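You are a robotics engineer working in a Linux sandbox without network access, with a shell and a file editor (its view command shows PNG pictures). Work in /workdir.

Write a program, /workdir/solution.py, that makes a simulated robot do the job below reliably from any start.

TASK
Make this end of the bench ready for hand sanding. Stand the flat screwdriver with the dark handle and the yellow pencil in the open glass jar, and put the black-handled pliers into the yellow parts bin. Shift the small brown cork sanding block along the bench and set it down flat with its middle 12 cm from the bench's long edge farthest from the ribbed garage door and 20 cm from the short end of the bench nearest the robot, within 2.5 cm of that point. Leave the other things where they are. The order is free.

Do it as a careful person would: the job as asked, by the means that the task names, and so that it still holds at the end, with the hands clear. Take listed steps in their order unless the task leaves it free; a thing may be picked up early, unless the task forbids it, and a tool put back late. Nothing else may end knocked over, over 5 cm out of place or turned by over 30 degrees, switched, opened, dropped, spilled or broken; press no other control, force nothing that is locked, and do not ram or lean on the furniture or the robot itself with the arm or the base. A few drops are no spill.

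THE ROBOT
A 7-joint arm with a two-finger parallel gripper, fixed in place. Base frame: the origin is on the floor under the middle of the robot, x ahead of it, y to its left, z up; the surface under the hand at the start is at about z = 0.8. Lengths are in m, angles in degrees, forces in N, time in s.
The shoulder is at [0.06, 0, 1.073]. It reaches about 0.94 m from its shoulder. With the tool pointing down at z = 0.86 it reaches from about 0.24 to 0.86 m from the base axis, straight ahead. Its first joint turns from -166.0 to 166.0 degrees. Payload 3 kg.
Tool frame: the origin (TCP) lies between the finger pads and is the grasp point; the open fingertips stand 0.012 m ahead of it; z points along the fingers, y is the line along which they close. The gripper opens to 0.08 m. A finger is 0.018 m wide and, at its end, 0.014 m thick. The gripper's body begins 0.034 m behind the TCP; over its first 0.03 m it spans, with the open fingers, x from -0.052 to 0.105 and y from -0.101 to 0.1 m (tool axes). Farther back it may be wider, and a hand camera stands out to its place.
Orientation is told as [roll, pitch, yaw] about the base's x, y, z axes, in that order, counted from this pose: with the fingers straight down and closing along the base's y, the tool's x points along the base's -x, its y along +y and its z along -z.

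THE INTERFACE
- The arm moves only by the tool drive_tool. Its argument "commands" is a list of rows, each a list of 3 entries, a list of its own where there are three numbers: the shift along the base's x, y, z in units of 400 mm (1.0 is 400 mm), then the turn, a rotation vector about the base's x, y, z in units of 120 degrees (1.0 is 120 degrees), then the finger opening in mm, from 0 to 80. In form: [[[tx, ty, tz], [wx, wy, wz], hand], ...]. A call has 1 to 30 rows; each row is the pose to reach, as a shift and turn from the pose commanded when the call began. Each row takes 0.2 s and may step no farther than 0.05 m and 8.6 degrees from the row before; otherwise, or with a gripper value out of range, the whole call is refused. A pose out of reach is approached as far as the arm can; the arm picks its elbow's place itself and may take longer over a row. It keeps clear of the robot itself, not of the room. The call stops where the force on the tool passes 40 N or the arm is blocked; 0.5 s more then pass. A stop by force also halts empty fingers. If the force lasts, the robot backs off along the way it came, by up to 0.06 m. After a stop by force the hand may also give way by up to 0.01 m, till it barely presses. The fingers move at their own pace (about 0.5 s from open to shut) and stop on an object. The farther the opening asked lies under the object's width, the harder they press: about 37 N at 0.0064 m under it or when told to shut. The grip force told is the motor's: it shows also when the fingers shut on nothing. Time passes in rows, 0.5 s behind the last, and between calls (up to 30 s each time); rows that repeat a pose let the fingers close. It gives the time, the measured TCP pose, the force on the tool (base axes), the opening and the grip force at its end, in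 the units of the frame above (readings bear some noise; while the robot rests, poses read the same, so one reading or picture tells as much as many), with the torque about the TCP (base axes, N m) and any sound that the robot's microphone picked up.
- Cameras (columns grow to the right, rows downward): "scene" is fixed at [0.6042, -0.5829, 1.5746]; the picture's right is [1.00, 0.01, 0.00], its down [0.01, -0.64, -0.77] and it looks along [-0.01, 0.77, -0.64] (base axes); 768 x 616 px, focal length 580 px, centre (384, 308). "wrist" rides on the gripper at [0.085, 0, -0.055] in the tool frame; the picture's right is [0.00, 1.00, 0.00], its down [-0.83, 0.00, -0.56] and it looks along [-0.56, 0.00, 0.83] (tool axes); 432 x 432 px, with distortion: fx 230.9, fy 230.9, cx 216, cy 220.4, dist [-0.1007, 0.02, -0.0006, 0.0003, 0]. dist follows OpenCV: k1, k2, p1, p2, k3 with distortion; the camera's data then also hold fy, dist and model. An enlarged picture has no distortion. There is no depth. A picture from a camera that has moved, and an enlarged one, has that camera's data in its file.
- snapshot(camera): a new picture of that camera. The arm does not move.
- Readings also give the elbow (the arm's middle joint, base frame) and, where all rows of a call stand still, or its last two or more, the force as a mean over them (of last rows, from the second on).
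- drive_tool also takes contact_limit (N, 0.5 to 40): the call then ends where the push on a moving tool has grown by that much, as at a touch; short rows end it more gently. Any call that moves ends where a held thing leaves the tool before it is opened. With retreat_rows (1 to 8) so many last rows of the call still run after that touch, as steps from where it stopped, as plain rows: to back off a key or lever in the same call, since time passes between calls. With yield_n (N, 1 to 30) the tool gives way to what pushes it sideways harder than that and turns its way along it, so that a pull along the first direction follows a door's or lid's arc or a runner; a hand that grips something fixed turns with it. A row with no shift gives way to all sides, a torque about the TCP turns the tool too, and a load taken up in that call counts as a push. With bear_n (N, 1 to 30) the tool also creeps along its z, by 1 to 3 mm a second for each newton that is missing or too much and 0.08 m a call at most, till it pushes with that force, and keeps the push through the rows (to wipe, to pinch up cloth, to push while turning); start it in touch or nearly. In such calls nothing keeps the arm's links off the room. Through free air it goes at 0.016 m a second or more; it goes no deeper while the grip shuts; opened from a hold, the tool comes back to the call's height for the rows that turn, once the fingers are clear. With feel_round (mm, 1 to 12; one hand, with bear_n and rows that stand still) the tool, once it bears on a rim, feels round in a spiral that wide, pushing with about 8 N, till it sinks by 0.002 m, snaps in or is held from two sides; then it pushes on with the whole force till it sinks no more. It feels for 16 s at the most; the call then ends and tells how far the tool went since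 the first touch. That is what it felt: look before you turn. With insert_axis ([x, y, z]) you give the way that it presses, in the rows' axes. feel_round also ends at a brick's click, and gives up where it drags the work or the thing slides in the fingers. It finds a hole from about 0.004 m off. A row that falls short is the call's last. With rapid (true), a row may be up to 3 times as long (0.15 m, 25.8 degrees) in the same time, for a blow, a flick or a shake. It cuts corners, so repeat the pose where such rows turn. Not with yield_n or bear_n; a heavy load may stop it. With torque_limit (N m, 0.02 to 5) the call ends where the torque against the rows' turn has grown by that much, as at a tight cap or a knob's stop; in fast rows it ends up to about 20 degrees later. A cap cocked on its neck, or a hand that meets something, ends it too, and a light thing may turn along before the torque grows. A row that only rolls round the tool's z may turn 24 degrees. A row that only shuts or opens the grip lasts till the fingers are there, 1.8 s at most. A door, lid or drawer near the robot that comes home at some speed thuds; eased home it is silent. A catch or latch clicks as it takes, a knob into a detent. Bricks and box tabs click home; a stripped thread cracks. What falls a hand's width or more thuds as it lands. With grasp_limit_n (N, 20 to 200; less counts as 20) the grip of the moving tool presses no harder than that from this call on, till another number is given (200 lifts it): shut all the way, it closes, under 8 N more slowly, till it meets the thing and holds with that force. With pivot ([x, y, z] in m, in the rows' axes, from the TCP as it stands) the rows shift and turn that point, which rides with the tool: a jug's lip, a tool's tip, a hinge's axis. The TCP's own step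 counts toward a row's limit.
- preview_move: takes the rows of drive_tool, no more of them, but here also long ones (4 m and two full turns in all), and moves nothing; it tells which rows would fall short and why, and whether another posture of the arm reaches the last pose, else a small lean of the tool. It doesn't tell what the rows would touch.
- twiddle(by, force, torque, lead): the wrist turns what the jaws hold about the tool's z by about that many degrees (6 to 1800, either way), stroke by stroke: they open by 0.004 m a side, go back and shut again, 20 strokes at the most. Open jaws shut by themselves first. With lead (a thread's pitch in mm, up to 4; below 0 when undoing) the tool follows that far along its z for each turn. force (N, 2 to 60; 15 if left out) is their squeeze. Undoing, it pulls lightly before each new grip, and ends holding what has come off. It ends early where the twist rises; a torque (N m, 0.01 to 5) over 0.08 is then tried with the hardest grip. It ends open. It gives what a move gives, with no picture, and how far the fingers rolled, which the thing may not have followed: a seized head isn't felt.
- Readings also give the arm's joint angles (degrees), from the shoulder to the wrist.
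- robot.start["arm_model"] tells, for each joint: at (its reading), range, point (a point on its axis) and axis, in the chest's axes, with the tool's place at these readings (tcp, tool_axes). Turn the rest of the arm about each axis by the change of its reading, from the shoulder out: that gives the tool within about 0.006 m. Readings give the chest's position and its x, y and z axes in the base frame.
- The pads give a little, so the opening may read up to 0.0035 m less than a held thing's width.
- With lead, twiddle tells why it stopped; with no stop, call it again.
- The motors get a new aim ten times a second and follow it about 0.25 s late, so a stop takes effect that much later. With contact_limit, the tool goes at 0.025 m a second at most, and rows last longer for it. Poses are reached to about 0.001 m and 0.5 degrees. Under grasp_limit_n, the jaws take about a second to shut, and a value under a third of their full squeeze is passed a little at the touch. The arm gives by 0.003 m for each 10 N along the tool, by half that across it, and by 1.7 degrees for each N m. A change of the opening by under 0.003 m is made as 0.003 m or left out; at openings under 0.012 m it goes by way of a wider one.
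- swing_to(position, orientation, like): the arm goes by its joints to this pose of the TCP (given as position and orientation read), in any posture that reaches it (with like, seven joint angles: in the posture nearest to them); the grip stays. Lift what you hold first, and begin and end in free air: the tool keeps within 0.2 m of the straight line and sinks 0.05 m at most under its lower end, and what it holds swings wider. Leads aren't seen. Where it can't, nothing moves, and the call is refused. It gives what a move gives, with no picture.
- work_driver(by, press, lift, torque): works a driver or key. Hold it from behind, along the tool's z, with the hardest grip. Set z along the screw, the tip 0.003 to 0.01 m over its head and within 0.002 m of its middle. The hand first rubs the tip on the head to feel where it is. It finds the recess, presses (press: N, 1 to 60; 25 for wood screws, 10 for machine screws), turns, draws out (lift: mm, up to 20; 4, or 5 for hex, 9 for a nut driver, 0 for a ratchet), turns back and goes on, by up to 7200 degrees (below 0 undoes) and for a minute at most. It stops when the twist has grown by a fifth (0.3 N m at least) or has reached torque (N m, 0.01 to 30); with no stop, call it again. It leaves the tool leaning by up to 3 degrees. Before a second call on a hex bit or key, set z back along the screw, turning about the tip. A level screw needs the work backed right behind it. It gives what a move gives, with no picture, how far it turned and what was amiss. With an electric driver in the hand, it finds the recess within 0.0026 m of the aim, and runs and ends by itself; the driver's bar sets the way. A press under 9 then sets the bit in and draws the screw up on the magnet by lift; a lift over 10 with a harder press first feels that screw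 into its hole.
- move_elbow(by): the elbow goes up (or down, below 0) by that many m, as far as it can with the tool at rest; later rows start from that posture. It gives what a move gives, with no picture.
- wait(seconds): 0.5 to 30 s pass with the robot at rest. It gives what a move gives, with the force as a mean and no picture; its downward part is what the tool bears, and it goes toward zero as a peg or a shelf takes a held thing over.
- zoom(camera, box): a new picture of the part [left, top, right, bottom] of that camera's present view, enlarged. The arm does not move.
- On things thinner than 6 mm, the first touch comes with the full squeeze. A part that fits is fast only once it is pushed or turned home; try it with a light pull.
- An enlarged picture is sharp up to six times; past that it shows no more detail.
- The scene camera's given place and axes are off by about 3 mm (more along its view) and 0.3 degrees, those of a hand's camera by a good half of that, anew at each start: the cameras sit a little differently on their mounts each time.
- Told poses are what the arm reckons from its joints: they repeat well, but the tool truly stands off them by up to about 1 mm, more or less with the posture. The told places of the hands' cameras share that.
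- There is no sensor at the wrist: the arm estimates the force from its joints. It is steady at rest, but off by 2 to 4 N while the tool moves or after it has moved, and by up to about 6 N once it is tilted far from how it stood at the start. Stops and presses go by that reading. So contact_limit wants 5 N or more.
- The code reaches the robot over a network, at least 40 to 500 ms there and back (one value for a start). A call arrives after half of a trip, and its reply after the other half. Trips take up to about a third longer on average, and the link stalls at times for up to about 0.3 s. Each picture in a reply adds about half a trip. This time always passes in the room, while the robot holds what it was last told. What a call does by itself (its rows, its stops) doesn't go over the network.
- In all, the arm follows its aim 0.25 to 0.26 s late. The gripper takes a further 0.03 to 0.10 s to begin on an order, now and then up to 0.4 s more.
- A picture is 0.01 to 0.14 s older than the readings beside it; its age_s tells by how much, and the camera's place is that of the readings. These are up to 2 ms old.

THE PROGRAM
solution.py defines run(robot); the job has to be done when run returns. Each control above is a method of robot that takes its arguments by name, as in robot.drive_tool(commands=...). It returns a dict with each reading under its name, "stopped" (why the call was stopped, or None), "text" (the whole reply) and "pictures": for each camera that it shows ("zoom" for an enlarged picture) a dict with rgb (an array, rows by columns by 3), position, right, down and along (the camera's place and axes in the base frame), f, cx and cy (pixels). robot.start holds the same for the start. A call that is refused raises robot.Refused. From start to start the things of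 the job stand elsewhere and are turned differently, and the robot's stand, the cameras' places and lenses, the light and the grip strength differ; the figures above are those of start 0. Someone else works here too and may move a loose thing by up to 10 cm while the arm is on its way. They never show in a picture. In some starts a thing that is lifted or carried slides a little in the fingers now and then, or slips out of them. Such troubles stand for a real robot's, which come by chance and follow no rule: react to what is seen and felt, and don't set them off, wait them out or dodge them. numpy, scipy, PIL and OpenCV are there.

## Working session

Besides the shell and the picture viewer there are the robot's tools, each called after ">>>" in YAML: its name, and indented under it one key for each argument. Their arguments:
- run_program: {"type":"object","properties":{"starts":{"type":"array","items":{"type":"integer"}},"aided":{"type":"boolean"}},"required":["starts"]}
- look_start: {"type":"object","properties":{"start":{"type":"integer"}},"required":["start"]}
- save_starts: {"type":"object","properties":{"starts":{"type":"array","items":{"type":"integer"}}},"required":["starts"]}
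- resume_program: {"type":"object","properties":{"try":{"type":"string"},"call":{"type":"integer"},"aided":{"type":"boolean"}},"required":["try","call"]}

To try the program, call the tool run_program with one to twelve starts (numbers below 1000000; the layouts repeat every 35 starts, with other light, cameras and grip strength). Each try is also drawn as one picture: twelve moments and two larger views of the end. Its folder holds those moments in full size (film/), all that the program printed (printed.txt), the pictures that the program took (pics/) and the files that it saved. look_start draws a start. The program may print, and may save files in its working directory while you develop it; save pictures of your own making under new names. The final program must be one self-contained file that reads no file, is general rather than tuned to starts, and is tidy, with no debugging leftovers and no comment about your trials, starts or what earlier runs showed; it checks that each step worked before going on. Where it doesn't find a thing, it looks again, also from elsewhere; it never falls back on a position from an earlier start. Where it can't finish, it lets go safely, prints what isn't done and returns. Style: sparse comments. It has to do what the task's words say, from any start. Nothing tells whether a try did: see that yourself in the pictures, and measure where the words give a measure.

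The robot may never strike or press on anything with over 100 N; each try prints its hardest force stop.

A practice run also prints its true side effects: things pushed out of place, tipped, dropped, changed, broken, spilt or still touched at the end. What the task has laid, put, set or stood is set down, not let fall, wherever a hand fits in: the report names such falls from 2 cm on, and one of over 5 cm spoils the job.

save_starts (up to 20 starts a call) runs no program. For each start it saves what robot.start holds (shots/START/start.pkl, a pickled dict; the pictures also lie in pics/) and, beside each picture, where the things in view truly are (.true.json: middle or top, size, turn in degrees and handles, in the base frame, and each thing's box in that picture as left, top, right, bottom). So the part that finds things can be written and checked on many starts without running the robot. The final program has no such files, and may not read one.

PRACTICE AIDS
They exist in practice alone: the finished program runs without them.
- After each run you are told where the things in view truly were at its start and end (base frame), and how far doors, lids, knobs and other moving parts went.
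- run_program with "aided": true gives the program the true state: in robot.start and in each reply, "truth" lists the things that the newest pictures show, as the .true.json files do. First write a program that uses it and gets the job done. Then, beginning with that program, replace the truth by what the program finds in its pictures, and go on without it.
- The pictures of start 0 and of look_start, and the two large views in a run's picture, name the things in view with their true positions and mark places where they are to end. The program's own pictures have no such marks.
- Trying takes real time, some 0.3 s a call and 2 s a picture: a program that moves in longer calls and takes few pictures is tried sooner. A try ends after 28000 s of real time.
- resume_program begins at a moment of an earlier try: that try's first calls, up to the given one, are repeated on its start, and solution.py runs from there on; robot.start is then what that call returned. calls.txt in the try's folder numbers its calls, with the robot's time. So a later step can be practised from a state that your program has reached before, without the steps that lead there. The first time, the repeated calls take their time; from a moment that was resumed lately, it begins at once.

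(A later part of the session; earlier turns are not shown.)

```bash
cd /workdir && cat src/h_job.py
```

```text
# ---------------------------------------------------------------- the job

class Eyes:
    def __init__(self, robot, arm):
        self.robot, self.arm = robot, arm
        self.cameras = {"scene": Camera(1.0), "wrist": Camera(0.6)}
        self.scene = self.snapshot("scene")

    def view(self, camera, picture):
        """A picture with the robot itself blanked out."""
        view, arm = View(picture, self.cameras[camera]), self.arm
        solids = [apply(arm.pose, part) for part in fingers(arm.opening) + [PALM]]
        if camera == "scene":
            solids += arm.kinematics.solids(arm.joints) + [apply(arm.pose, part) for part in FITTINGS]
        view.hide(solids)
        return view

    def snapshot(self, camera):
        return self.view(camera, self.robot.snapshot(camera=camera)["pictures"][camera])

    def zoom(self, points, radius):
        """An enlarged scene picture of everything within the radius of the points."""
        pixels = self.scene.project(np.reshape(points, (-1, 1, 3)) + np.vstack([radius * circle(12), 0.16 * UP]))
        low, high = (np.nan_to_num(bound(pixels, (0, 1))).clip(0, self.scene.size) for bound in (np.min, np.max))
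        size = self.scene.size * np.clip(((high - low) / self.scene.size).max(), 0.2, 1)
        low = np.clip((low + high - size) / 2, 0, self.scene.size - size)
        reply = self.robot.zoom(camera="scene", box=[int(value) for value in (*low, *(low + size))])
        return self.view("scene", reply["pictures"]["zoom"])

    def look(self, points, radius=0.24):
        return [self.snapshot("wrist"), self.zoom(points, radius)]


class Load:
    """A thing in the hand: where it lay, how it was taken, how it is held now and at what slope it stops sagging."""

    def __init__(self, name, origin, tool):
        self.name, self.origin = name, origin
        hold = np.linalg.inv(origin) @ tool
        self.taken = self.hold = aligned(hold) if name in TOOLS else hold
        self.hang = 0.0

    def pose(self, tool):
        return tool @ np.linalg.inv(self.hold)

    def level(self):
        """The hold once the thing lies on the bench again."""
        return shift(pads_of(self.hold)[0] - pads_of(self.taken)[0]) @ self.taken

    def sag(self):
        return tilt_of(self.hold) - tilt_of(self.taken)

    def is_shallow(self):
        return pads_of(self.hold)[2] > pads_of(self.taken)[2] + 0.005

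    def points(self):
        """The loaded hand in the tool frame, with room for the pliers' heavy head to swing down."""
        swing = (self.name == "pliers") * (PLIERS.reach + abs(pads_of(self.hold)[0]) - 0.035)
        return np.vstack([loaded_hand(self.name, self.hold), swing * circle(24)[:, [0, 2, 1]]])


def displacement(a, b):
    ends = [(-0.07, 0, 0), (0.07, 0, 0)]
    return np.linalg.norm(apply(a, ends) - apply(b, ends), axis=1).max()


class Job:
    def __init__(self, robot):
        self.setbacks = (Trouble, robot.Refused)
        self.arm = Arm(robot)
        self.eyes = Eyes(robot, self.arm)
        self.planner = Planner(self.arm.kinematics)
        self.things = self.planner.things
        self.goal = None
        self.load = None
        self.done = set()
        self.first_seen = {}
        self.fallen = {}
        self.fresh_grips = []
        self.tours = 0

    # -- moving

    def move(self, poses, **options):
        stopped = self.arm.follow(poses, **options)
        if self.load and stopped:
            self.arm.set_grip(0)
        if self.load and self.arm.opening < 0.0025:
            load, self.load = self.load, None
            self.fallen[load.name] = (load.pose(self.arm.pose)[:2, 3], self.tours)
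            raise Slip(f"the {load.name} slipped out of the fingers")
        return stopped

    def route(self, goal):
        points = self.load.points() if self.load else hand_points(0.08)
        return self.planner.route(self.arm.aim, self.arm.joints, goal, points)

    def column(self, pose, start, end):
        return self.arm.kinematics.raised(pose, span(start, end, 0.02))

    def rise(self):
        foot = self.arm.aim
        height = self.route(foot)[0][0, 2, 3] - foot[2, 3]
        if height > 0.002:
            way = self.column(foot, 0, height)
            self.move(way[1:2], step=0.007)
            self.move(way[2:])

    def travel(self, goal):
        """Go up, and across to above the goal."""
        self.rise()
        path, joints = self.route(goal)
        stopped = self.move(path)
        if stopped == FELL_SHORT:
            self.move([shift(z=0.06) @ self.arm.aim])
            stopped = self.arm.swing(shift(z=0.06) @ path[-1], joints)
            if stopped is None or stopped == FELL_SHORT:
                stopped = self.move(path[-1:])
        if stopped:
            self.planner.failures.append(goal)
            raise Trouble(f"the hand did not get to its place: {stopped}")
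        self.arm.lift_elbow(joints)

    def descend(self, goal, height=0.0, contact_limit=8):
        """Go down to a height over the goal, unless something is in the way."""
        start = max(self.arm.aim[2, 3] - goal[2, 3], height)
        options = {"contact_limit": contact_limit} if contact_limit else {}
        return self.move(self.column(goal, start, height), **options)

    def lower(self, way, touches=3):
        """Go down to a way and feel along it; gives how far from its end the hand has stopped."""
        stopped = self.descend(way[0])
        curved = len(way) > 2 and apart(self.arm.pose, way[0])[0] < 0.03
        for _ in range(touches if curved else not stopped):
            passed = np.argmin(apart(self.arm.pose, way[:-1])[0])
            touched = self.move(way[passed + 1:], step=0.002, contact_limit=6)
            if not touched or apart(self.arm.pose, way[-1])[0] < 0.015:
                break
        return apart(self.arm.pose, way[-1])[0]

    # -- looking

    def tour(self, bench):
        """Pictures of this end of the bench from four places; each tour has places of its own."""
        wobble = 0.05 * circle(5)[2 * self.tours % 5] * (self.tours > 0)
        spots = apply(bench, np.array([(0.17, 0.2, 0), (0.17, -0.18, 0), (0.5, -0.18, 0), (0.5, 0.2, 0)]) + wobble)
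        bearings = self.arm.kinematics.bearing(spots)
        way = 1 if self.arm.kinematics.bearing(self.arm.pose[:3, 3]) < bearings.mean() else -1
        spots = spots[np.argsort(way * bearings)]
        rolls = np.radians([-50, 10, 70, 130])[::(-1) ** self.tours]
        self.tours += 1
        views = []
        for k, (spot, roll) in enumerate(zip(spots, rolls)):
            self.hover_over(spot, roll)
            views += self.eyes.look(spots[(k + 2) % 4], 0.26)
        return views

    def hover_over(self, spot, roll):
        pose = self.planner.viewpoint(spot, roll)
        if pose is None:
            return
        if self.arm.is_wound_up():
            self.arm.unwind(pose)
        with contextlib.suppress(Trouble):
            self.travel(pose)

    def find_door(self, views, bench):
        """The side of the bench on which the garage door is; looks down past both long edges until that is plain."""
        looks = [(0.25, 0), (0.4, 1.6), (0.15, -0.8)]
        while not (side := door_side(views, bench)):
            if not looks:
                raise Trouble("could not make out the garage door")
            along, roll = looks.pop(0)
            for spot in apply(bench, [(along, -0.38, 0), (along, 0.38, 0)]):
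                self.hover_over(spot, roll)
                views = views + [self.eyes.snapshot("wrist")]
        return side

    def measure_bench(self):
        views = [self.eyes.scene, self.eyes.snapshot("wrist")]
        bench = find_bench(views)
        for _ in range(3):
            views = views[:2] + views[2:][-8:] + self.tour(bench)
            before, bench = bench, find_bench(views)
            if apart(before, bench)[0] < 0.1:
                break
        side = self.find_door(views, bench)
        calibrate(views, bench)
        self.planner.bench = bench = fit_bench(views, bench)
        self.goal = apply(bench, [(GOAL_FROM_END, -side * (BENCH_WIDTH / 2 - GOAL_FROM_EDGE), 0)])[0]
        return views

    def survey(self):
        """Find everything that stands or lies on this end of the bench."""
        views = self.measure_bench() if self.goal is None else self.tour(self.planner.bench)
        grid = Grid(self.planner.bench, (0, 0.9), (-BENCH_WIDTH / 2, BENCH_WIDTH / 2), 0.002)
        bare = bare_bench(views, grid)
        learn_colours(views, grid, bare)
        for name in PARTS:
            if name in TOOLS and name in self.done:
                continue
            finder = Finder(name, views, self.things)
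            finds = [finder.search(self.planner.bench)]
            if name in self.things:
                finds.append(finder.fit(self.things[name]))
            if name in self.fallen:
                spot = np.linalg.inv(self.planner.bench) @ flat(*self.fallen[name][0])
                finds.append(finder.search(self.planner.bench, spot[:2, 3], 0.2))
            finds = [(pose, likeness) for pose, likeness in finds if pose is not None
                     and likeness > self.convincing(name, pose) and not self.is_lookalike(name, pose, likeness)]
            if finds:
                self.record(finder, max(finds, key=lambda found: found[1])[0])
                self.first_seen.setdefault(name, (views, self.things[name]))
            elif name in HELD_WIDTHS:
                self.things.pop(name, None)
        self.planner.mark_clutter(grid, bare)

    def record(self, finder, pose):
        self.things[finder.name] = pose
        if finder.name == "pliers":
            self.planner.spread = finder.spread(pose)

    def convincing(self, name, pose):
        """The likeness that a find needs; less, tour by tour, where the thing fell, as it may lean on something."""
        if name not in self.fallen:
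            return CONVINCING[name]
        spot, tours = self.fallen[name]
        near = np.linalg.norm(pose[:2, 3] - spot) < 0.2
        return CONVINCING[name] * np.clip(0.6 ** (near * (self.tours - tours - 1)), 0.4, 1)

    def is_lookalike(self, name, pose, likeness):
        """Whether the spot looked much the same when the thing was first found somewhere else."""
        views, first = self.first_seen.get(name, (None, pose))
        return apart(first, pose)[0] > 0.2 and Finder(name, views, {}).likeness(pose) > 0.45 * likeness

    def refresh(self, views, needed=None):
        """Bring the things near the hand up to date; gives how far the farthest has moved."""
        moved = 0.0
        for name, known in list(self.things.items()):
            if name != needed and apart(known, self.arm.pose)[0] > 0.45:
                continue
            finder = Finder(name, [view for view in views if view.overlooks(known)], self.things)
            before, sight, enough = finder.likeness(known), finder.in_sight(known), self.convincing(name, known)
            if sight < 0.3 or (name != needed and before > enough * min(sight, 1)):
                continue
            pose, likeness = finder.track(self.planner.bench, known)
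            distance = displacement(pose, known)
            if likeness > max(enough, before + 0.05 + 5 * min(distance, 0.02)):
                self.record(finder, pose)
                moved = max(moved, distance)
            elif name == needed and sight > 0.6 and max(likeness, before) < 0.6 * enough:
                raise Trouble(f"lost sight of the {name}")
        return moved

    def recheck_hold(self, views):
        """See whether the held thing has turned or slid; gives by how much."""
        load = self.load
        before, sag, hang = load.pose(self.arm.pose), load.sag(), load.hang
        load.hold = Finder(load.name, views, {}).in_hand(self.arm.pose, load.hold)
        after = load.pose(self.arm.pose)
        slope = max(0.0, np.arcsin(-after[2, 0]))
        load.hang = slope if load.sag() > sag + PIVOT else min(hang, slope)
        return max(displacement(before, after), 0.1 * (hang - load.hang))

    def nose_gap(self):
        """How high the nose of the held pliers is over the bin's floor."""
        nose = self.load.pose(self.arm.pose) @ shift(PLIERS.reach)
        return max(0.0, nose[2, 3] - BENCH_Z - BIN_FLOOR - 0.003)

    def is_caught(self, views):
        """Whether the held tool has been swung aside, as by a rim, instead of reaching down into its container."""
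        self.recheck_hold(views)
        if self.load.name == "pliers":
            return self.nose_gap() > 0.025
        finder, pose = Finder(self.load.name, views, {}), self.load.pose(self.arm.pose)
        return finder.in_sight(pose) > 0.3 and finder.score(pose[None], 2)[0] < 0.05

    def evidence_inside(self, name, views):
        """How plainly the views show a tool in its container; 1 is just enough."""
        container = self.things[CONTAINERS[name]]
        if CONTAINERS[name] == "bin":
            return Finder("bin", views, self.things).dark_share(container) / SEEN_INSIDE[name]
        finder = Finder(name, views, {})
        pose, likeness = finder.in_jar(container)
        if likeness < SEEN_INSIDE[name] or finder.in_sight(pose) < 0.5:
            return 0.0
        self.planner.standing[name] = np.linalg.inv(container) @ pose
        return likeness / SEEN_INSIDE[name]

    def confirm(self, name):
        """Look for a tool in its container, from other places if need be."""
        views = []
        for roll, needed in ((None, 1.5), (0, 1.2), (1.6, 1.0)):
            spot = self.things[CONTAINERS[name]][:3, 3]
            if roll is not None:
                self.hover_over(spot, roll)
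            views += self.eyes.look(spot + 0.05 * UP, 0.16)
            self.refresh(views[-2:])
            if self.evidence_inside(name, views) > needed:
                return
        self.planner.standing.pop(name, None)
        raise Trouble(f"cannot see the {name} in the {CONTAINERS[name]}")

    # -- handling

    def take(self, name, choose):
        """Pick a thing up; choose gives a hold and places for it, and is asked again whenever things have moved."""
        self.arm.grip = OPEN_TO_TAKE[name]
        for _ in range(4):
            hold, places = choose()
            self.travel(self.things[name] @ hold)
            if self.approach(name, hold):
                break
        else:
            raise Stuck(f"could not get the fingers round the {name}")
        self.arm.set_grip(0)
        if not HELD_WIDTHS[name][0] < self.arm.opening < HELD_WIDTHS[name][1]:
            self.let_go(OPEN_TO_TAKE[name])
            self.planner.failures.append(self.things[name] @ hold)
            raise Stuck(f"the fingers did not close on the {name}")
        load = self.load = Load(name, self.things.pop(name), self.arm.pose)
        self.fallen.pop(name, None)
        if name == "pliers" and pads_of(load.hold)[0] < 0.03:
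            self.planner.spread = 0.0
        inside = self.planner.inward(name, load.origin, self.arm.aim)
        if inside is not None:
            self.move([shift(z=LOW_LIFT) @ self.arm.aim], step=0.007)
            self.move([inside], step=0.005, contact_limit=10)
        self.rise()
        if name == "block" and self.arm.opening < BLOCK_WIDTH + 0.001:
            load.taken = load.hold = aligned(load.hold)
        self.recheck_hold(self.eyes.look(self.arm.pose[:3, 3] - 0.1 * UP, 0.2))
        if places is None and self.fresh_grips.count(name) < 2 and load.is_shallow():
            self.fresh_grips.append(name)
            raise Trouble(f"the {name} slid to the fingertips, which calls for a fresh grip")
        return places

    def approach(self, name, hold):
        """Go down to a hold in stages, looking before and after each; False if the plan no longer fits."""
        def disturbed():
            return self.refresh(self.eyes.look(self.things[name][:3, 3]), name) > 0.008

        if disturbed():
            return False
        goal, slack = self.things[name] @ hold, 0.005 * (name in ("pencil", "pliers"))
        blocked = self.descend(goal, 0.06)
        if not blocked:
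            if disturbed():
                return False
            goal = self.things[name] @ hold
            blocked = self.lower(shift(z=[0.012, -slack]) @ goal) > slack + 0.004
        if blocked:
            if not disturbed():
                self.planner.failures.append(goal)
            return False
        if slack:
            self.move([shift(z=max(0.0008, goal[2, 3] - 0.002 - self.arm.pose[2, 3])) @ self.arm.pose])
        return not disturbed()

    def drag(self, name):
        """Draw a thing that the fingers cannot get hold of out into the open, bearing lightly on it."""
        hold, pull = self.planner.dragging(name)
        goal = self.things[name] @ hold
        self.arm.grip = 0
        self.travel(goal)
        if self.refresh(self.eyes.look(goal[:3, 3])) < 0.008 and self.lower(shift(z=[0.015, -0.004]) @ goal) < 0.018:
            pressed = shift(z=-0.002) @ self.arm.pose
            self.move([pressed])
            self.move([shift(*pull) @ pressed], step=0.004, contact_limit=15)
        self.rise()

    def let_go(self, opening):
        self.load = None
        self.arm.set_grip(opening)
        self.rise()

    def bring(self, plan, needed=None):
        """Bring the held thing above the way that plan gives, until a fresh look finds little changed.

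        plan is told whether it is asked for the first time, for then a look is sure to follow."""
        change = np.inf
        for looks_left in (3, 2, 1, 0):
            way = plan(np.isinf(change))
            self.travel(way[0])
            if change < 0.012 or not looks_left:
                break
            views = self.eyes.look([np.r_[way[0, :2, 3], BENCH_Z], self.arm.pose[:3, 3] - 0.1 * UP], 0.2)
            change = max(self.refresh(views, needed), self.recheck_hold(views))
            if change < 0.003:
                break
        return way

    def lay(self, places, cost):
        """Set the held thing down on the bench, at the best of the places."""
        load = self.load
        for _ in range(2):
            way = self.bring(lambda _: self.planner.laying(load.name, load.level(), load.sag(), places, cost))
            if self.lower(way, 8 if abs(load.sag()) > PIVOT else 3) < 0.035:
                break
            self.planner.failures.append(way[0])
        else:
            raise Trouble(f"something is in the way of setting the {load.name} down")
        self.things[load.name] = place = way[-2] @ np.linalg.inv(load.level())
        self.let_go(OPEN_TO_TAKE[load.name])
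        self.refresh(self.eyes.look(place[:3, 3]), load.name)

    def leave_in_bin(self):
        """Let go of the pliers while their nose bears on the floor; the hand tips, as the rim may hold it up."""
        load = self.load
        self.move([shift(z=-self.nose_gap()) @ self.arm.pose], step=0.002, contact_limit=6)
        share, tip = span(0.1, 1, 0.1), 0.08 + min(0.05, self.nose_gap() / 0.12)
        poses = shift(z=-0.005 * share) @ load.pose(self.arm.pose) @ swung(load.hold, -tip * share)
        self.arm.open_on_the_way(poses, OPEN_TO_LEAVE["pliers"])

    def put_in(self):
        """Stand the held tool on the floor of its container and let go."""
        load, container = self.load, CONTAINERS[self.load.name]

        def plan(first):
            cost, way = self.planner.putting(load.name, load.hold, load.hang, may_sag=first)
            if np.isinf(cost):
                raise Trouble(f"found no way into the {container} with this hold")
            return way

        for slack in (0.02, 0.03, 0.04):
            way = self.bring(plan, container)
            if container == "bin":
                over_rim = apply(way[0], hand_points(0.08))[:, 2].min() - BENCH_Z - BIN_HEIGHT
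                self.descend(way[0], max(0.025, 0.02 - over_rim), contact_limit=None)
            left = self.lower(way)
            views = self.eyes.look(self.things[container][:3, 3])
            steady, caught = self.refresh(views, container) < 0.025, self.is_caught(views)
            if steady and left < slack and not caught:
                break
            if steady:
                self.planner.failures.append(way[0])
            if caught:
                raise Trouble(f"the {load.name} caught on the rim of the {container}")
        else:
            raise Trouble(f"the {load.name} did not go down into the {container}")
        if container == "jar":
            self.planner.standing[load.name] = np.linalg.inv(self.things["jar"]) @ load.pose(self.arm.pose)
        else:
            self.leave_in_bin()
        self.let_go(OPEN_TO_LEAVE[load.name])

    def put_aside(self):
        """Set whatever is still in the hand down on the bench, and bring the hand clear."""
        with contextlib.suppress(*self.setbacks):
            if self.load:
                self.lay(*self.planner.free_places(self.load.name, [self.load.origin[:3, 3], self.goal]))
        with contextlib.suppress(*self.setbacks):
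            if self.load:
                back = self.load.origin @ self.load.taken
                self.travel(back)
                self.lower(shift(z=[0.02, -0.005]) @ back)
                self.let_go(OPEN_TO_TAKE[self.load.name])
        with contextlib.suppress(*self.setbacks):
            self.rise()

    def stow(self, name):
        for may_move in (True, True, False):
            places = self.take(name, lambda: self.planner.for_tool(name, self.goal, may_move))
            if places is None:
                break
            self.lay(*places)
        self.put_in()
        self.confirm(name)

    def shift_block(self):
        self.refresh(self.eyes.look(self.things["block"][:3, 3]), "block")
        for tolerance in (0.01, 0.012, 0.015, 0.02):
            off = np.linalg.norm((self.things["block"][:3, 3] - self.goal)[:2])
            if off < tolerance and "block" not in self.fallen:
                return
            self.lay(*self.take("block", lambda: self.planner.for_block(self.goal)))
        raise Trouble("the block is not at its place")

    def attempt(self, name):
        for thing in [CONTAINERS.get(name, name)] + ["sander"] * (self.tours < 3):
            if thing not in self.things:
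                raise Trouble(f"cannot find the {thing}")
        if name == "block":
            self.shift_block()
        elif name in self.things:
            self.done.discard("block")
            self.stow(name)
        else:
            self.confirm(name)

    def run(self):
        tries = dict.fromkeys(["pencil", "pliers", "screwdriver", "block"], 0)
        stuck, stale = dict.fromkeys(tries, 0), True
        while steps := [name for name in tries if name not in self.done and tries[name] < 8]:
            name = min(steps, key=lambda name: tries[name] // 2 + 2.5 * (name == "block"))
            self.planner.margin = 0.011 if tries[name] < 2 else 0.005
            try:
                if self.load:
                    raise Trouble("the hand is not free")
                if stale:
                    self.survey()
                    stale = False
                if stuck[name] >= 2 and name in self.things:
                    stuck[name] = 0
                    self.drag(name)
                    self.survey()
                self.attempt(name)
                self.done.add(name)
            except self.setbacks as trouble:
                print(f"{name}: {trouble}")
                tries[name] += 0.5 if isinstance(trouble, Slip) else 1
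                stuck[name] = stuck[name] + 1 if isinstance(trouble, Stuck) else 0
                self.put_aside()
                stale = True
        for name in tries:
            if name not in self.done:
                print(f"Not done: the {name}.")


def run(robot):
    Job(robot).run()
```

```bash
cd /workdir && cat src/a_head.py src/d_plan.py
```

```text
"""Tidy the end of the bench: pencil and screwdriver into the jar, pliers into the bin, cork block to its place."""
import contextlib
import functools

import cv2
import numpy as np
from scipy import ndimage, optimize, spatial
from scipy.spatial.transform import Rotation

UP = np.array([0.0, 0.0, 1.0])
TOOL_DOWN = np.diag([-1.0, 1.0, -1.0])

BENCH_Z = 0.8
BENCH_WIDTH = 0.84
GOAL_FROM_END, GOAL_FROM_EDGE = 0.20, 0.12
JAR_HEIGHT, JAR_FLOOR, JAR_MOUTH, JAR_RADIUS = 0.158, 0.007, 0.041, 0.048
BIN_LENGTH, BIN_WIDTH, BIN_HEIGHT, BIN_LIP, BIN_FLOOR = 0.235, 0.15, 0.125, 0.07, 0.003
BLOCK_LENGTH, BLOCK_WIDTH, BLOCK_HEIGHT = 0.11, 0.062, 0.03


class Trouble(Exception):
    """A step did not work out; the job may try it again."""


class Slip(Trouble):
    """A thing has left the fingers."""


class Stuck(Trouble):
    """The fingers cannot get hold of a thing where it lies."""


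# ---------------------------------------------------------------- geometry

def turn(axis, angle):
    """Rigid transforms for turns about the x, y or z axis."""
    angle = np.asarray(angle, float)
    i, j = {"x": (1, 2), "y": (2, 0), "z": (0, 1)}[axis]
    out = np.tile(np.eye(4), angle.shape + (1, 1))
    out[..., i, i] = out[..., j, j] = np.cos(angle)
    out[..., j, i], out[..., i, j] = np.sin(angle), -np.sin(angle)
    return out


def shift(x=0.0, y=0.0, z=0.0):
    offset = np.stack(np.broadcast_arrays(x, y, z), -1)
    out = np.tile(np.eye(4), offset.shape[:-1] + (1, 1))
    out[..., :3, 3] = offset
    return out


def frame(rotation, position):
    out = np.eye(4)
    out[:3, :3], out[:3, 3] = rotation, position
    return out


def flat(x, y, heading=0.0):
    """Frame on the bench top."""
    return shift(x, y, BENCH_Z) @ turn("z", heading)


def heading(pose):
    return np.arctan2(pose[..., 1, 0], pose[..., 0, 0])


def apply(pose, points):
    return np.asarray(points) @ np.swapaxes(pose[..., :3, :3], -1, -2) + pose[..., None, :3, 3]


def unit(v):
    return v / np.maximum(np.linalg.norm(v, axis=-1, keepdims=True), 1e-9)


def rotvec(a, b):
    """Rotation vector, in base axes, that turns pose a into pose b."""
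    return Rotation.from_matrix(b[..., :3, :3] @ np.swapaxes(a[..., :3, :3], -1, -2)).as_rotvec()


def apart(a, b):
    return np.linalg.norm(b[..., :3, 3] - a[..., :3, 3], axis=-1), np.linalg.norm(rotvec(a, b), axis=-1)


def blend(a, b, t):
    return frame(Rotation.from_rotvec(t * rotvec(a, b)).as_matrix() @ a[:3, :3], (1 - t) * a[:3, 3] + t * b[:3, 3])


def combos(*values):
    return [v.ravel() for v in np.meshgrid(*values, indexing="ij")]


def span(low, high, step):
    return np.linspace(low, high, int(np.ceil(abs(high - low) / step - 1e-6)) + 1)


def circle(count):
    angle = np.arange(count) * 2 * np.pi / count
    return np.c_[np.cos(angle), np.sin(angle), np.zeros(count)]



# ---------------------------------------------------------------- planning

TOOLS = {tool.name: tool for tool in (PENCIL, SCREWDRIVER, PLIERS)}
CONTAINERS = {"pencil": "jar", "screwdriver": "jar", "pliers": "bin"}
HELD_WIDTHS = {"pencil": (0.003, 0.011), "screwdriver": (0.018, 0.036), "pliers": (0.018, 0.062),
               "block": (0.054, 0.074)}
OPEN_TO_TAKE = {"pencil": 0.026, "screwdriver": 0.05, "pliers": 0.076, "block": 0.08}
OPEN_TO_LEAVE = {"pencil": 0.014, "screwdriver": 0.046, "pliers": 0.066, "block": 0.08}
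TRAVEL_HEIGHT, LOW_LIFT = 0.18, 0.015
SAFE_FROM_EDGE = 0.13
PIVOT = np.radians(7)


def body_points(name, grow=0.0):
    if name in TOOLS:
        return TOOLS[name].points(grow)
    x, y = BLOCK_LENGTH / 2 + grow, BLOCK_WIDTH / 2 + grow
    return tapered_box([(0, -x, x, -y, y), (BLOCK_HEIGHT, -x, x, -y, y)], 0.01)


def resting(name):
    return TOOLS[name].resting if name in TOOLS else np.eye(4)


def half_length(name):
    return TOOLS[name].reach if name in TOOLS else BLOCK_LENGTH / 2


def loaded_hand(name, hold):
    return np.vstack([hand_points(OPEN_TO_LEAVE[name]), apply(np.linalg.inv(hold), body_points(name))])


def holds(name, stations, tilts, skews=(0,), offsets=(0,)):
    """Tool poses in the frame of a lying thing, for pads at the stations and fingers leaning by the tilts."""
    station, tilt, skew, offset, flip = combos(stations, np.radians(tilts), np.radians(skews), offsets, (0, np.pi))
    corner = 0.0085 * np.cos(tilt) + 0.009 * np.abs(np.sin(tilt))
    middle = {"pencil": 0, "screwdriver": 0.012, "pliers": 0, "block": 0.015}[name]
    pads = shift(station, offset, np.maximum(middle, corner + 0.001))
    poses = pads @ turn("z", skew) @ turn("y", -tilt) @ turn("z", flip) @ frame(TOOL_DOWN, PAD_Z * UP)
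    return np.linalg.inv(resting(name)) @ poses


# Holds by one end reach down into a container; holds near the middle carry a thing from place to place.
END_HOLDS = {
    "pencil": np.vstack([holds("pencil", [-0.059], [0, 20, 32, 45]), holds("pencil", [0.048], [-32, -45])]),
    "screwdriver": holds("screwdriver", [-0.075], [-15, 0, 15, 30, 42]),
    "pliers": holds("pliers", [-0.066], [0, 15, 30, 42]),
}
LEVEL_HOLDS = {
    "pencil": holds("pencil", [0, -0.03, 0.03, -0.055, 0.05], [0, -20, 20, -40, 40], [0, -20, 20]),
    "screwdriver": holds("screwdriver", [-0.045, -0.08, -0.012], [0, -20, 20, -40, 40], [0, -15, 15]),
    "pliers": np.vstack([holds("pliers", [-0.015, 0.011, -0.04, -0.07], [0, -20, 20, -40, 40], [0, -10, 10]),
                         holds("pliers", [0.05], [0, -20, 20, -40, 40], [0, -15, 15], [0, -0.017, 0.017])]),
    "block": holds("block", [0, -0.022, 0.022, -0.042, 0.042], [0, -15, 15, -30, 30, -43, 43], [0, -9, 9, -16, 16]),
}
# The x, y and z of spots on top of a thing by which it can be dragged, the best first.
TOP_SPOTS = {
    "pencil": ([0, -0.025, 0.025, -0.05, 0.05], [0], [0.0037]),
    "screwdriver": ([-0.045, -0.065, -0.085], [0], [0.0157]),
    "pliers": ([PLIERS_HINGE, 0.06], [0, -0.007, 0.007], [0.0055]),
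    "block": ([0, -0.03, 0.03], [0, -0.015, 0.015], [BLOCK_HEIGHT]),
}


def pads_of(hold):
    return hold[:3, 3] + PAD_Z * hold[:3, 2]


def tilt_of(hold):
    return np.arctan2(hold[0, 2], -hold[2, 2])


def swung(hold, angle):
    """The hold after the thing has turned between the pads; a positive angle lowers its working end."""
    return shift(*pads_of(hold)) @ turn("y", -angle) @ shift(*-pads_of(hold)) @ hold


def aligned(hold):
    """The hold after a tool has lined itself up between the closing pads."""
    x, y, z = pads_of(hold)
    return shift(x, 0, z) @ turn("z", np.arctan(hold[0, 1] / hold[1, 1])) @ shift(-x, -y, -z) @ hold


def easing(places, hold, tip, steeper, pivot):
    """Tool poses that set a thing's tip down and then lower the rest of it round the tip, to places @ hold.

    On the way the thing's slope lessens by steeper, and it turns between the pads by pivot."""
    lead = np.sign(tip) * PIVOT
    share = np.linspace(1, 0, 7).reshape((-1,) + (1,) * (places.ndim - 2))
    poses = places @ shift(tip) @ turn("y", share * (steeper + lead)) @ shift(-tip)
    return shift(z=0.008 * share ** 4) @ poses @ swung(hold, share * (pivot + lead))


def jar_places(name, hold):
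    """Poses of a tool standing on the jar's floor, and how far its middle would sink from each."""
    bearing, lean, foot = combos(np.radians(np.arange(0, 360, 12)), np.radians([-21, -16, -8, 0, 6, 12, 17, 21]),
                                 span(-0.024, 0.024, 0.006))
    end = -np.sign(hold[0, 3])
    poses = (turn("z", bearing) @ shift(foot, 0, JAR_FLOOR + 0.001) @ turn("y", np.pi / 2 - lean)
             @ turn("z", (end < 0) * np.pi) @ shift(-end * TOOLS[name].reach))
    return poses, 0.075 * (np.cos(lean) - np.cos(0.55)) + 0.05 * np.abs(foot)


def bin_places():
    """Poses of the pliers with the nose on the bin's floor, their slopes, and how far their middle would sink."""
    bearing, slope, x, y, roll = combos(np.radians(np.arange(0, 360, 15)),
                                        np.radians([27, 30, 33, 37, 42, 48, 55, 62, 70]),
                                        span(-0.08, 0.08, 0.02), span(-0.04, 0.04, 0.02),
                                        np.radians([-32, -16, 0, 16, 32]))
    noses = shift(x, y, BIN_FLOOR + 0.003) @ turn("z", bearing)
    poses = noses @ turn("y", slope) @ turn("x", roll) @ shift(-PLIERS.reach)
    handles = np.abs(apply(noses, [(-0.16, 0, 0)])[:, 0, :2]) + 0.02
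    leaning = np.clip((handles - [BIN_LENGTH / 2, BIN_WIDTH / 2]).max(1), 0, 0.08)
    return poses, slope, poses[:, 2, 3] + 0.05 * np.hypot(*poses[:, :2, 3].T) + 0.015 * np.abs(roll) + 0.3 * leaning


def cheapest(cost, extra):
    """The least of cost + extra(indices), and its index; extra is worked out only while it can matter."""
    best, order = (np.inf, None), np.argsort(cost)
    for batch in np.split(order, np.arange(200, len(order), 200))[:15]:
        if not len(batch) or cost[batch[0]] >= best[0] - 0.2:
            break
        total = cost[batch] + extra(batch)
        best = least(best, (total.min(), batch[np.argmin(total)]))
    return best


def least(*plans):
    return min(plans, key=lambda plan: plan[0])


class Planner:
    """Chooses holds and tool poses. Costs are in centimetres of fall, or what is judged as bad as that."""

    def __init__(self, kinematics):
        self.kinematics = kinematics
        self.bench = None
        self.things = {}
        self.standing = {}
        self.spread = 0.0
        self.clutter = Terrain()
        self.failures = []
        self.margin = 0.011

    def terrain(self, without=None, close=None):
        """Everything but one thing, with a margin; a narrow one round the thing that is being worked on."""
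        terrain = Terrain()
        for name, pose in self.things.items():
            side, top = (0.004, 0.004) if name == close else (self.margin, 0.7 * self.margin)
            if name == without:
                continue
            if name in TOOLS:
                terrain.add_balls(pose, gaping(TOOLS[name].balls, self.spread * (name == "pliers")),
                                  0.4 * side, 0.4 * top)
            elif name == "block":
                terrain.add_boxes(pose, BLOCK_BOXES, 0.4 * side, 0.4 * top)
            elif name == "jar":
                terrain.add_ring(pose, 0, JAR_RADIUS, JAR_FLOOR)
                terrain.add_ring(pose, JAR_MOUTH - side, JAR_RADIUS + self.margin, JAR_HEIGHT + top)
            else:
                terrain.add_boxes(pose, BIN_BOXES if name == "bin" else SANDER_BOXES, side, top)
        if "screwdriver" in self.standing:
            terrain.add_balls(self.things["jar"] @ self.standing["screwdriver"], SCREWDRIVER.balls, self.margin, 0.01)
        return terrain

    def canopy(self):
        """The level above which the hand may travel."""
        canopy = Terrain(TRAVEL_HEIGHT)
        if "sander" in self.things:
            canopy.add_boxes(self.things["sander"], SANDER_BOXES, 0.04, 0.03)
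        if "screwdriver" in self.standing:
            canopy.add_ring(self.things["jar"], 0, 0.13, 2 * SCREWDRIVER.reach + 0.025)
        return canopy

    def mark_clutter(self, grid, bare):
        """Treat whatever is neither bare bench nor a known thing as a low obstacle."""
        known = self.terrain()
        near = ndimage.binary_dilation(known.heights[known.cells(grid.points)] > BENCH_Z + 0.001, iterations=14)
        blobs = ndimage.binary_dilation(ndimage.binary_opening(~bare & ~near, iterations=4), iterations=12) & ~near
        self.clutter = Terrain()
        self.clutter.heights[self.clutter.cells(grid.points[blobs])] = BENCH_Z + 0.035
        self.clutter.heights = ndimage.maximum_filter(self.clutter.heights, 3)

    def from_edge(self, points):
        local = apply(np.linalg.inv(self.bench), points)
        return np.minimum(local[..., 0], BENCH_WIDTH / 2 - np.abs(local[..., 1]))

    def edge_risk(self, points):
        """Cost of lifting a thing from where it could bounce off the bench if it fell."""
        return 200 * np.maximum(0, SAFE_FROM_EDGE - self.from_edge(points)) ** 2

    def fits(self, terrain, poses, points):
        """Which of the tool poses are within reach and clear of everything."""
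        free = (self.kinematics.stretch(poses) < FULL_STRETCH) & (poses[:, 2, 2] < -0.1)
        for some in (points[::9], points):
            free[free] = terrain.gap(poses[free], some) > 0
        return free

    def posture(self, terrain, poses, points):
        """Cost of the arm's posture at the poses, and on the way up from them to travel height."""
        q, cost = self.kinematics.solve(poses)
        cost[terrain.clearance(self.kinematics.links(q)) < 0.012] = np.inf
        from_column = np.linalg.norm(apply(poses, HAND_BODY[::5])[..., :2] - self.kinematics.shoulder[:2], axis=-1)
        cost += np.where(from_column.min(1) < 0.14, np.inf, 20 * np.maximum(0, 0.2 - from_column.min(1)))
        good = np.isfinite(cost)
        if good.any():
            lift = np.maximum(0, -self.canopy().gap(poses[good], points))
            top = self.kinematics.raised(poses[good], lift)
            drawn = np.linalg.norm((top - poses[good])[:, :2, 3], axis=1)
            way = self.kinematics.raised(poses[good][drawn > 0], span(0.15, 1, 0.15)[:, None] * lift[drawn > 0])
            drawn[drawn > 0] += np.where(terrain.gap(way, points).reshape(len(way), -1).min(0) < 0, np.inf, 0)
            cost[good] = np.maximum(cost[good], self.kinematics.solve(top, q[good])[1]) + 10 * drawn
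        for failure in self.failures:
            distance, angle = apart(failure, poses)
            cost += 2.5 * ((distance < 0.03) & (angle < 0.25))
        return cost

    def reaching(self, name, poses, terrain):
        """Cost of bringing the open hand down to each of the poses."""
        cost = np.full(len(poses), np.inf)
        points = hand_points(OPEN_TO_TAKE[name])
        free = self.fits(terrain, poses, points)
        if free.any():
            cluttered = self.clutter.gap(poses[free], HAND_BODY) < 0
            cost[free] = self.posture(terrain, poses[free], points) + 1.5 * cluttered
        return cost

    def taking(self, name, options):
        return self.reaching(name, self.things[name] @ options, self.terrain(close=name))

    def inward(self, name, place, tool):
        """The tool pose, just off the bench, to which a thing near an edge had best be drawn before it is lifted."""
        offsets = np.vstack([distance * circle(24) for distance in span(0.02, 0.16, 0.02)])
        points = np.array([place[:3, 3], tool[:3, 3]])
        cost = self.edge_risk(points + offsets[:, None]).sum(1) + np.linalg.norm(offsets, axis=1)
        useful = cost < self.edge_risk(points).sum() - 0.05
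        offsets, cost = offsets[useful], cost[useful]
        terrain, hand, body = self.terrain(), hand_points(OPEN_TO_TAKE[name]), body_points(name, 0.004)
        for share in span(0.125, 1, 0.125):
            moves = shift(*(share * offsets).T)
            poses, places = shift(z=LOW_LIFT) @ moves @ tool, shift(z=0.008) @ moves @ place
            cost += 0.02 * (self.clutter.gap(places, body) < 0)
            free = self.fits(terrain, poses, hand) & (terrain.gap(places, body) > 0)
            offsets, cost, poses = offsets[free], cost[free], poses[free]
        if not len(poses):
            return None
        posture = self.posture(terrain, np.vstack([poses, [tool]]), hand)
        cost += 0.3 * np.maximum(0, posture[:-1] - min(posture[-1], 3))
        return poses[np.argmin(cost)] if np.isfinite(cost.min()) else None

    def dragging(self, name):
        """A hold that bears on a thing with the shut fingertips, and the pull that draws it out into the open."""
        place, hand, terrain = self.things[name], hand_points(0), self.terrain(name)
        x, y, z, spin, tilt = combos(*TOP_SPOTS[name], np.radians(np.arange(0, 360, 20)), np.radians(span(-40, 40, 10)))
        options = (shift(x, y, z) @ turn("z", spin) @ turn("y", tilt) @ frame(TOOL_DOWN, 0)
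                   @ shift(0.009 * np.sign(tilt), 0, -0.012))
        hold_cost = np.where(self.fits(terrain, place @ options, hand), np.abs(tilt) + 20 * np.hypot(x - x[0], 3 * y), 99)
        hold_cost[hold_cost < 99] += self.posture(terrain, place @ options[hold_cost < 99], hand)

        pulls = np.vstack([distance * circle(16) for distance in (0.05, 0.08, 0.11)])
        moves = shift(*np.multiply.outer(pulls.T, span(0, 1, 0.25)))
        scrapes = (terrain.headroom(apply(moves @ place, body_points(name))) < -0.004).sum(-1)
        ends = apply(place, [(x[0], 0, z[0])]) + pulls
        crowding = terrain.headroom(ends[:, None] + np.vstack([r * circle(32) for r in span(0.03, 0.13, 0.02)])) < 0
        pull_cost = 30 * crowding.mean(1) + 2 * self.edge_risk(ends) + 5 * np.linalg.norm(pulls, axis=1)
        p, k = combos(np.flatnonzero(scrapes.max(1) <= scrapes[:, 0]), np.flatnonzero(hold_cost < 99))

        def on_the_way(some):
            poses = moves[p[some]] @ place @ options[k[some], None]
            free = self.fits(terrain, poses.reshape(-1, 4, 4), hand).reshape(len(some), -1).all(1)
            return np.where(free, self.posture(terrain, poses[:, -1], hand), np.inf)

        total, at = cheapest(pull_cost[p] + hold_cost[k], on_the_way)
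        if np.isinf(total):
            raise Trouble(f"found no way to draw the {name} into the open")
        return options[k[at]], pulls[p[at]]

    def into_jar(self, name, hold):
        """Cost and way of standing a tool in the jar: tip through the middle of the mouth, then as deep as can be."""
        terrain = self.terrain(name, "jar")
        poses, settle = jar_places(name, hold)
        poses, cost = self.things["jar"] @ poses, 100 * settle
        if name == "screwdriver" and "pencil" in self.standing:
            pencil = apply(self.things["jar"] @ self.standing["pencil"], body_points("pencil"))
            handle = apply(poses, [(-0.02, 0, 0)])[:, 0]
            cost += 60 * np.maximum(0, 0.035 - np.linalg.norm((handle - pencil[pencil[:, 2].argmax()])[:, :2], axis=1))
        tools = shift(z=-0.004) @ poses @ hold
        gap = np.maximum(0, -terrain.gap(tools, hand_points(OPEN_TO_LEAVE[name])))
        tools = shift(z=gap) @ tools
        tips = tools @ np.linalg.inv(hold) @ shift(-np.sign(hold[0, 3]) * TOOLS[name].reach)
        entries = shift(*(self.things["jar"] @ shift(z=JAR_HEIGHT - 0.01) - tips)[:, :3, 3].T) @ tools
        ways = np.array([entries, shift(z=0.03) @ tools, tools])
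        fits = (gap < 0.045) & (self.kinematics.stretch(ways).max(0) < FULL_STRETCH) & (tools[:, 2, 2] < -0.1)
        fits[fits] = terrain.gap(shift(z=0.012) @ poses[fits], body_points(name, 0.003)) > 0
        cost, k = cheapest(np.where(fits, cost + 150 * gap, np.inf), lambda some: np.maximum(
            self.posture(terrain, entries[some], loaded_hand(name, hold)),
            self.posture(terrain, tools[some], hand_points(OPEN_TO_LEAVE[name]))))
        return cost, None if k is None else ways[:, k]

    def into_bin(self, hold, hang, may_sag):
        """Cost and last stretch of the way that lays the pliers in the bin; they sag at slopes under hang."""
        terrain, hand = self.terrain("pliers", "bin"), hand_points(OPEN_TO_LEAVE["pliers"])
        body = body_points("pliers", 0.003)[::3]
        places, slopes, settle = bin_places()
        places = self.things["bin"] @ places
        steeper = np.maximum(PIVOT, hang - slopes)
        best = (np.inf, None)
        sags, pivots = ([0, 20, 40] if may_sag else [0], [7, 22, 37, 55]) if hang else ([0], [7])
        for sag, pivot in zip(*np.radians(combos(sags, pivots))):
            first, last = swung(hold, sag), swung(hold, sag - pivot)
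            cost = 100 * settle + sag + 0.3 * pivot
            k = np.flatnonzero((cost < best[0]) & ((sag == 0) | (steeper > PIVOT)))
            k = k[self.fits(terrain, places[k] @ last, hand)]
            k = k[terrain.gap(shift(z=0.012) @ places[k], body) > 0]
            ways = easing(places[k], last, PLIERS.reach, steeper[k], pivot)
            fits = terrain.gap(shift(z=0.004) @ ways[0] @ np.linalg.inv(first), body) > 0
            for poses in ways[:-1:2]:
                fits[fits] = self.fits(terrain, poses[fits], hand)
            total, at = cheapest(np.where(fits, cost[k], np.inf), lambda some: np.maximum(
                self.posture(terrain, ways[0, some], loaded_hand("pliers", first)),
                self.posture(terrain, ways[-1, some], hand)))
            if total < best[0]:
                best = (total, ways[:, at])
        return best

    def putting(self, name, hold, hang=0.0, may_sag=False):
        return self.into_bin(hold, hang, may_sag) if name == "pliers" else self.into_jar(name, hold)

    def free_places(self, name, around):
        """Poses on the bench, round the given points, at which the thing could lie, and the cost of each."""
        x, y, angle = combos(span(-0.12, 0.12, 0.04), span(-0.12, 0.12, 0.04), np.radians(np.arange(0, 360, 20)))
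        poses = np.vstack([flat(point[0] + x, point[1] + y, angle) for point in around])
        near, far = (body_points(name, grow)[::3] * [1, 1, 0] + 0.0015 * UP for grow in (0.012, 0.035))
        terrain = self.terrain(name)
        poses = poses[(self.from_edge(apply(poses, near)).min(1) > 0.025) & (terrain.gap(poses, near) > 0)]
        cost = 4 * (self.clutter.gap(poses, near) < 0) + (terrain.gap(poses, far) < 0) + self.edge_risk(poses[:, :3, 3])
        return poses @ resting(name), cost + 3 * np.linalg.norm(poses[:, :3, 3] - around[0], axis=1)

    def carrying(self, name, places, place_cost):
        """Moving a thing level to one of the places: cost, hold and place."""
        options, terrain = LEVEL_HOLDS[name], self.terrain(name)
        skew, tilt, station, offset = np.abs(options[:, (0, 0, 0, 1), (1, 2, 3, 3)]).T
        take_cost = self.taking(name, options) + 6 * skew + 0.5 * tilt + 15 * station + 80 * offset
        if name == "pliers":  # a grip on the handles shuts them, one on the head does not
            take_cost += 20 * self.spread * (options[:, 0, 3] > 0.03)
        best = (np.inf, None, None)
        for k in np.argsort(take_cost):
            if not len(places) or take_cost[k] + np.min(place_cost) >= best[0] - 0.05:
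                break
            hold = aligned(options[k]) if name in TOOLS else options[k]
            total = take_cost[k] + place_cost + self.reaching(name, places @ hold, terrain)
            best = least(best, (total.min(), options[k], places[np.argmin(total)]))
        return best

    def laying(self, name, level, sag, places, cost):
        """The last stretch of the way that lays a thing, sagged or not, on the bench; it ends a little too low."""
        terrain, hand = self.terrain(), hand_points(OPEN_TO_TAKE[name])
        if abs(sag) > PIVOT:
            ways = easing(places, level, np.sign(sag) * half_length(name), sag, sag)
        else:
            ways = shift(z=[[0.02], [0]]) @ places @ level
        fits = terrain.gap(shift(z=0.005) @ places, body_points(name)) > 0
        for poses in ways:
            fits[fits] = self.fits(terrain, shift(z=0.003) @ poses[fits], hand)
        total, k = cheapest(np.where(fits, cost, np.inf), lambda some: np.maximum(
            self.posture(terrain, ways[0, some], hand), self.posture(terrain, ways[-1, some], hand)))
        if k is None or np.isinf(total):
            raise Trouble(f"found no room to set the {name} down")
        return np.vstack([ways[:, k], shift(z=[-0.008]) @ ways[-1, k]])

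    def for_tool(self, name, spare, may_move):
        """The hold to take a tool by, and the places to lay it first if it cannot go straight in."""
        options = END_HOLDS[name]
        put = np.array([self.putting(name, hold)[0] for hold in options])
        direct = put + self.taking(name, options)
        plan = (direct.min(), options[np.argmin(direct)], None)
        if may_move and direct.min() > put.min() + 3:
            places, cost = self.free_places(name, [spare, self.things[name][:3, 3]])
            terrain = self.terrain(name)
            cost += np.min([put[k] + self.reaching(name, places @ options[k], terrain) for k in np.argsort(put)[:4]], 0)
            few = np.argsort(cost)[:200]
            total, hold, _ = self.carrying(name, places[few], cost[few] + 1.5)
            plan = least(plan, (total, hold, (places[few], cost[few])))
        if np.isinf(plan[0]):
            raise Stuck(f"found no way to bring the {name} into the {CONTAINERS[name]}")
        return plan[1:]

    def for_block(self, goal):
        """The hold to take the block by, and its poses at the goal; it had best lie along the bench."""
        angle = np.radians(np.arange(0, 360, 15))
        places = flat(*goal[:2], heading(self.bench) + angle)
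        free = self.terrain("block").gap(shift(z=0.001) @ places, body_points("block")) > 0
        places, cost = places[free], 0.3 * np.abs(np.sin(angle[free]))
        total, hold, _ = self.carrying("block", places, cost)
        if np.isinf(total):
            raise Stuck("found no way to bring the block to its place")
        return hold, (places, cost)

    def viewpoint(self, spot, roll):
        """A tool pose from which the wrist camera looks down on a spot."""
        lean, spin, distance = combos(np.radians(span(-20, 50, 10)), roll + np.radians(span(-40, 40, 20)), (0.42, 0.48))
        poses = (shift(*spot) @ turn("z", self.kinematics.bearing(spot)) @ turn("y", -lean) @ turn("z", spin)
                 @ shift(z=distance) @ turn("y", np.radians(15)) @ frame(TOOL_DOWN, 0) @ shift(*-CAMERA[:3, 3]))
        cost = self.kinematics.solve(poses)[1] + 3 * lean ** 2 + 0.5 * (spin - roll) ** 2
        cost += 20 * np.maximum(0, 0.3 - np.linalg.norm(poses[:, :2, 3] - self.kinematics.shoulder[:2], axis=1))
        cost[apply(poses, HAND_BODY)[..., 2].min(1) < BENCH_Z + 0.26] = np.inf
        return poses[np.argmin(cost)] if np.isfinite(cost.min()) else None

    def route(self, start, joints, goal, points):
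        """Poses up from the start and across, at travel height, to above the goal."""
        canopy = self.canopy()

        def lifted(poses, seeds):
            for _ in range(2):
                poses = self.kinematics.raised(poses, np.maximum(0, -canopy.gap(poses, points)))
            q, cost = self.kinematics.solve(poses, seeds)
            low_links = np.maximum(0, -0.015 - canopy.clearance(self.kinematics.links(q)))
            return self.kinematics.raised(poses, low_links), q, cost

        ends, q, _ = lifted(np.array([start, goal]), np.vstack([joints, self.kinematics.solve(goal[None])[0]]))
        t = np.linspace(0, 1, int(np.abs(q[1] - q[0]).max() / 0.12 + apart(*ends)[0] / 0.08) + 2)[:, None]
        seeds = q[0] + t * (q[1] - q[0])
        by_joints = self.kinematics.forward(seeds)[0]
        by_joints[[0, -1]] = ends
        straight = by_joints.copy()
        straight[:, :3, 3] = ends[0, :3, 3] + t * (ends[1, :3, 3] - ends[0, :3, 3])
        offset = straight[:, :2, 3] - self.kinematics.shoulder[:2]
        radius = np.linalg.norm(offset, axis=1, keepdims=True)
        straight[:, :2, 3] += unit(offset) * np.maximum(0, min(radius[0, 0], radius[-1, 0], 0.38) - radius)
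        path, _, cost = lifted(straight, seeds)
        if np.isinf(cost[1:-1]).any():
            path = lifted(by_joints, seeds)[0]
        heights = path[:, 2, 3]
        path[1:-1] = self.kinematics.raised(path, ndimage.maximum_filter1d(heights, 3) - heights)[1:-1]
        return path, q[1]
```

```bash
cd /workdir/dev && cat lg.py; for r in 044_start141 045_start146 046_start134; do echo $r; grep -n "drag" ../runs/$r/log.txt | head -20; done
```

```text
import sys,re,glob
d=glob.glob(f'/workdir/runs/{sys.argv[1]}_start{sys.argv[2]}')[0]; a,b=int(sys.argv[3]),int(sys.argv[4]); n=0
for l in open(d+'/log.txt').read().split('\n'):
    m=re.match(r'(\d+) ',l)
    if m: n=int(m[1])
    if a<=n<=b:
        if len(sys.argv)<6: l=re.sub(r' q \[.*?\]','',l)
        print(re.sub(r' +',' ',l.replace('stopped in row','STOP').replace('the force on the tool changed by as much as was asked; the commanded','touch').replace(' drive',''))[:200])
044_start141
147:== drag pliers cpu 109
221:== drag pliers cpu 177
338:== drag pliers cpu 266
045_start146
163:== drag pencil cpu 78
212:== drag pencil cpu 95
282:== drag pencil cpu 115
046_start134
111:== drag pencil cpu 111
128:== drag pliers cpu 125
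174:== drag pliers cpu 171
```

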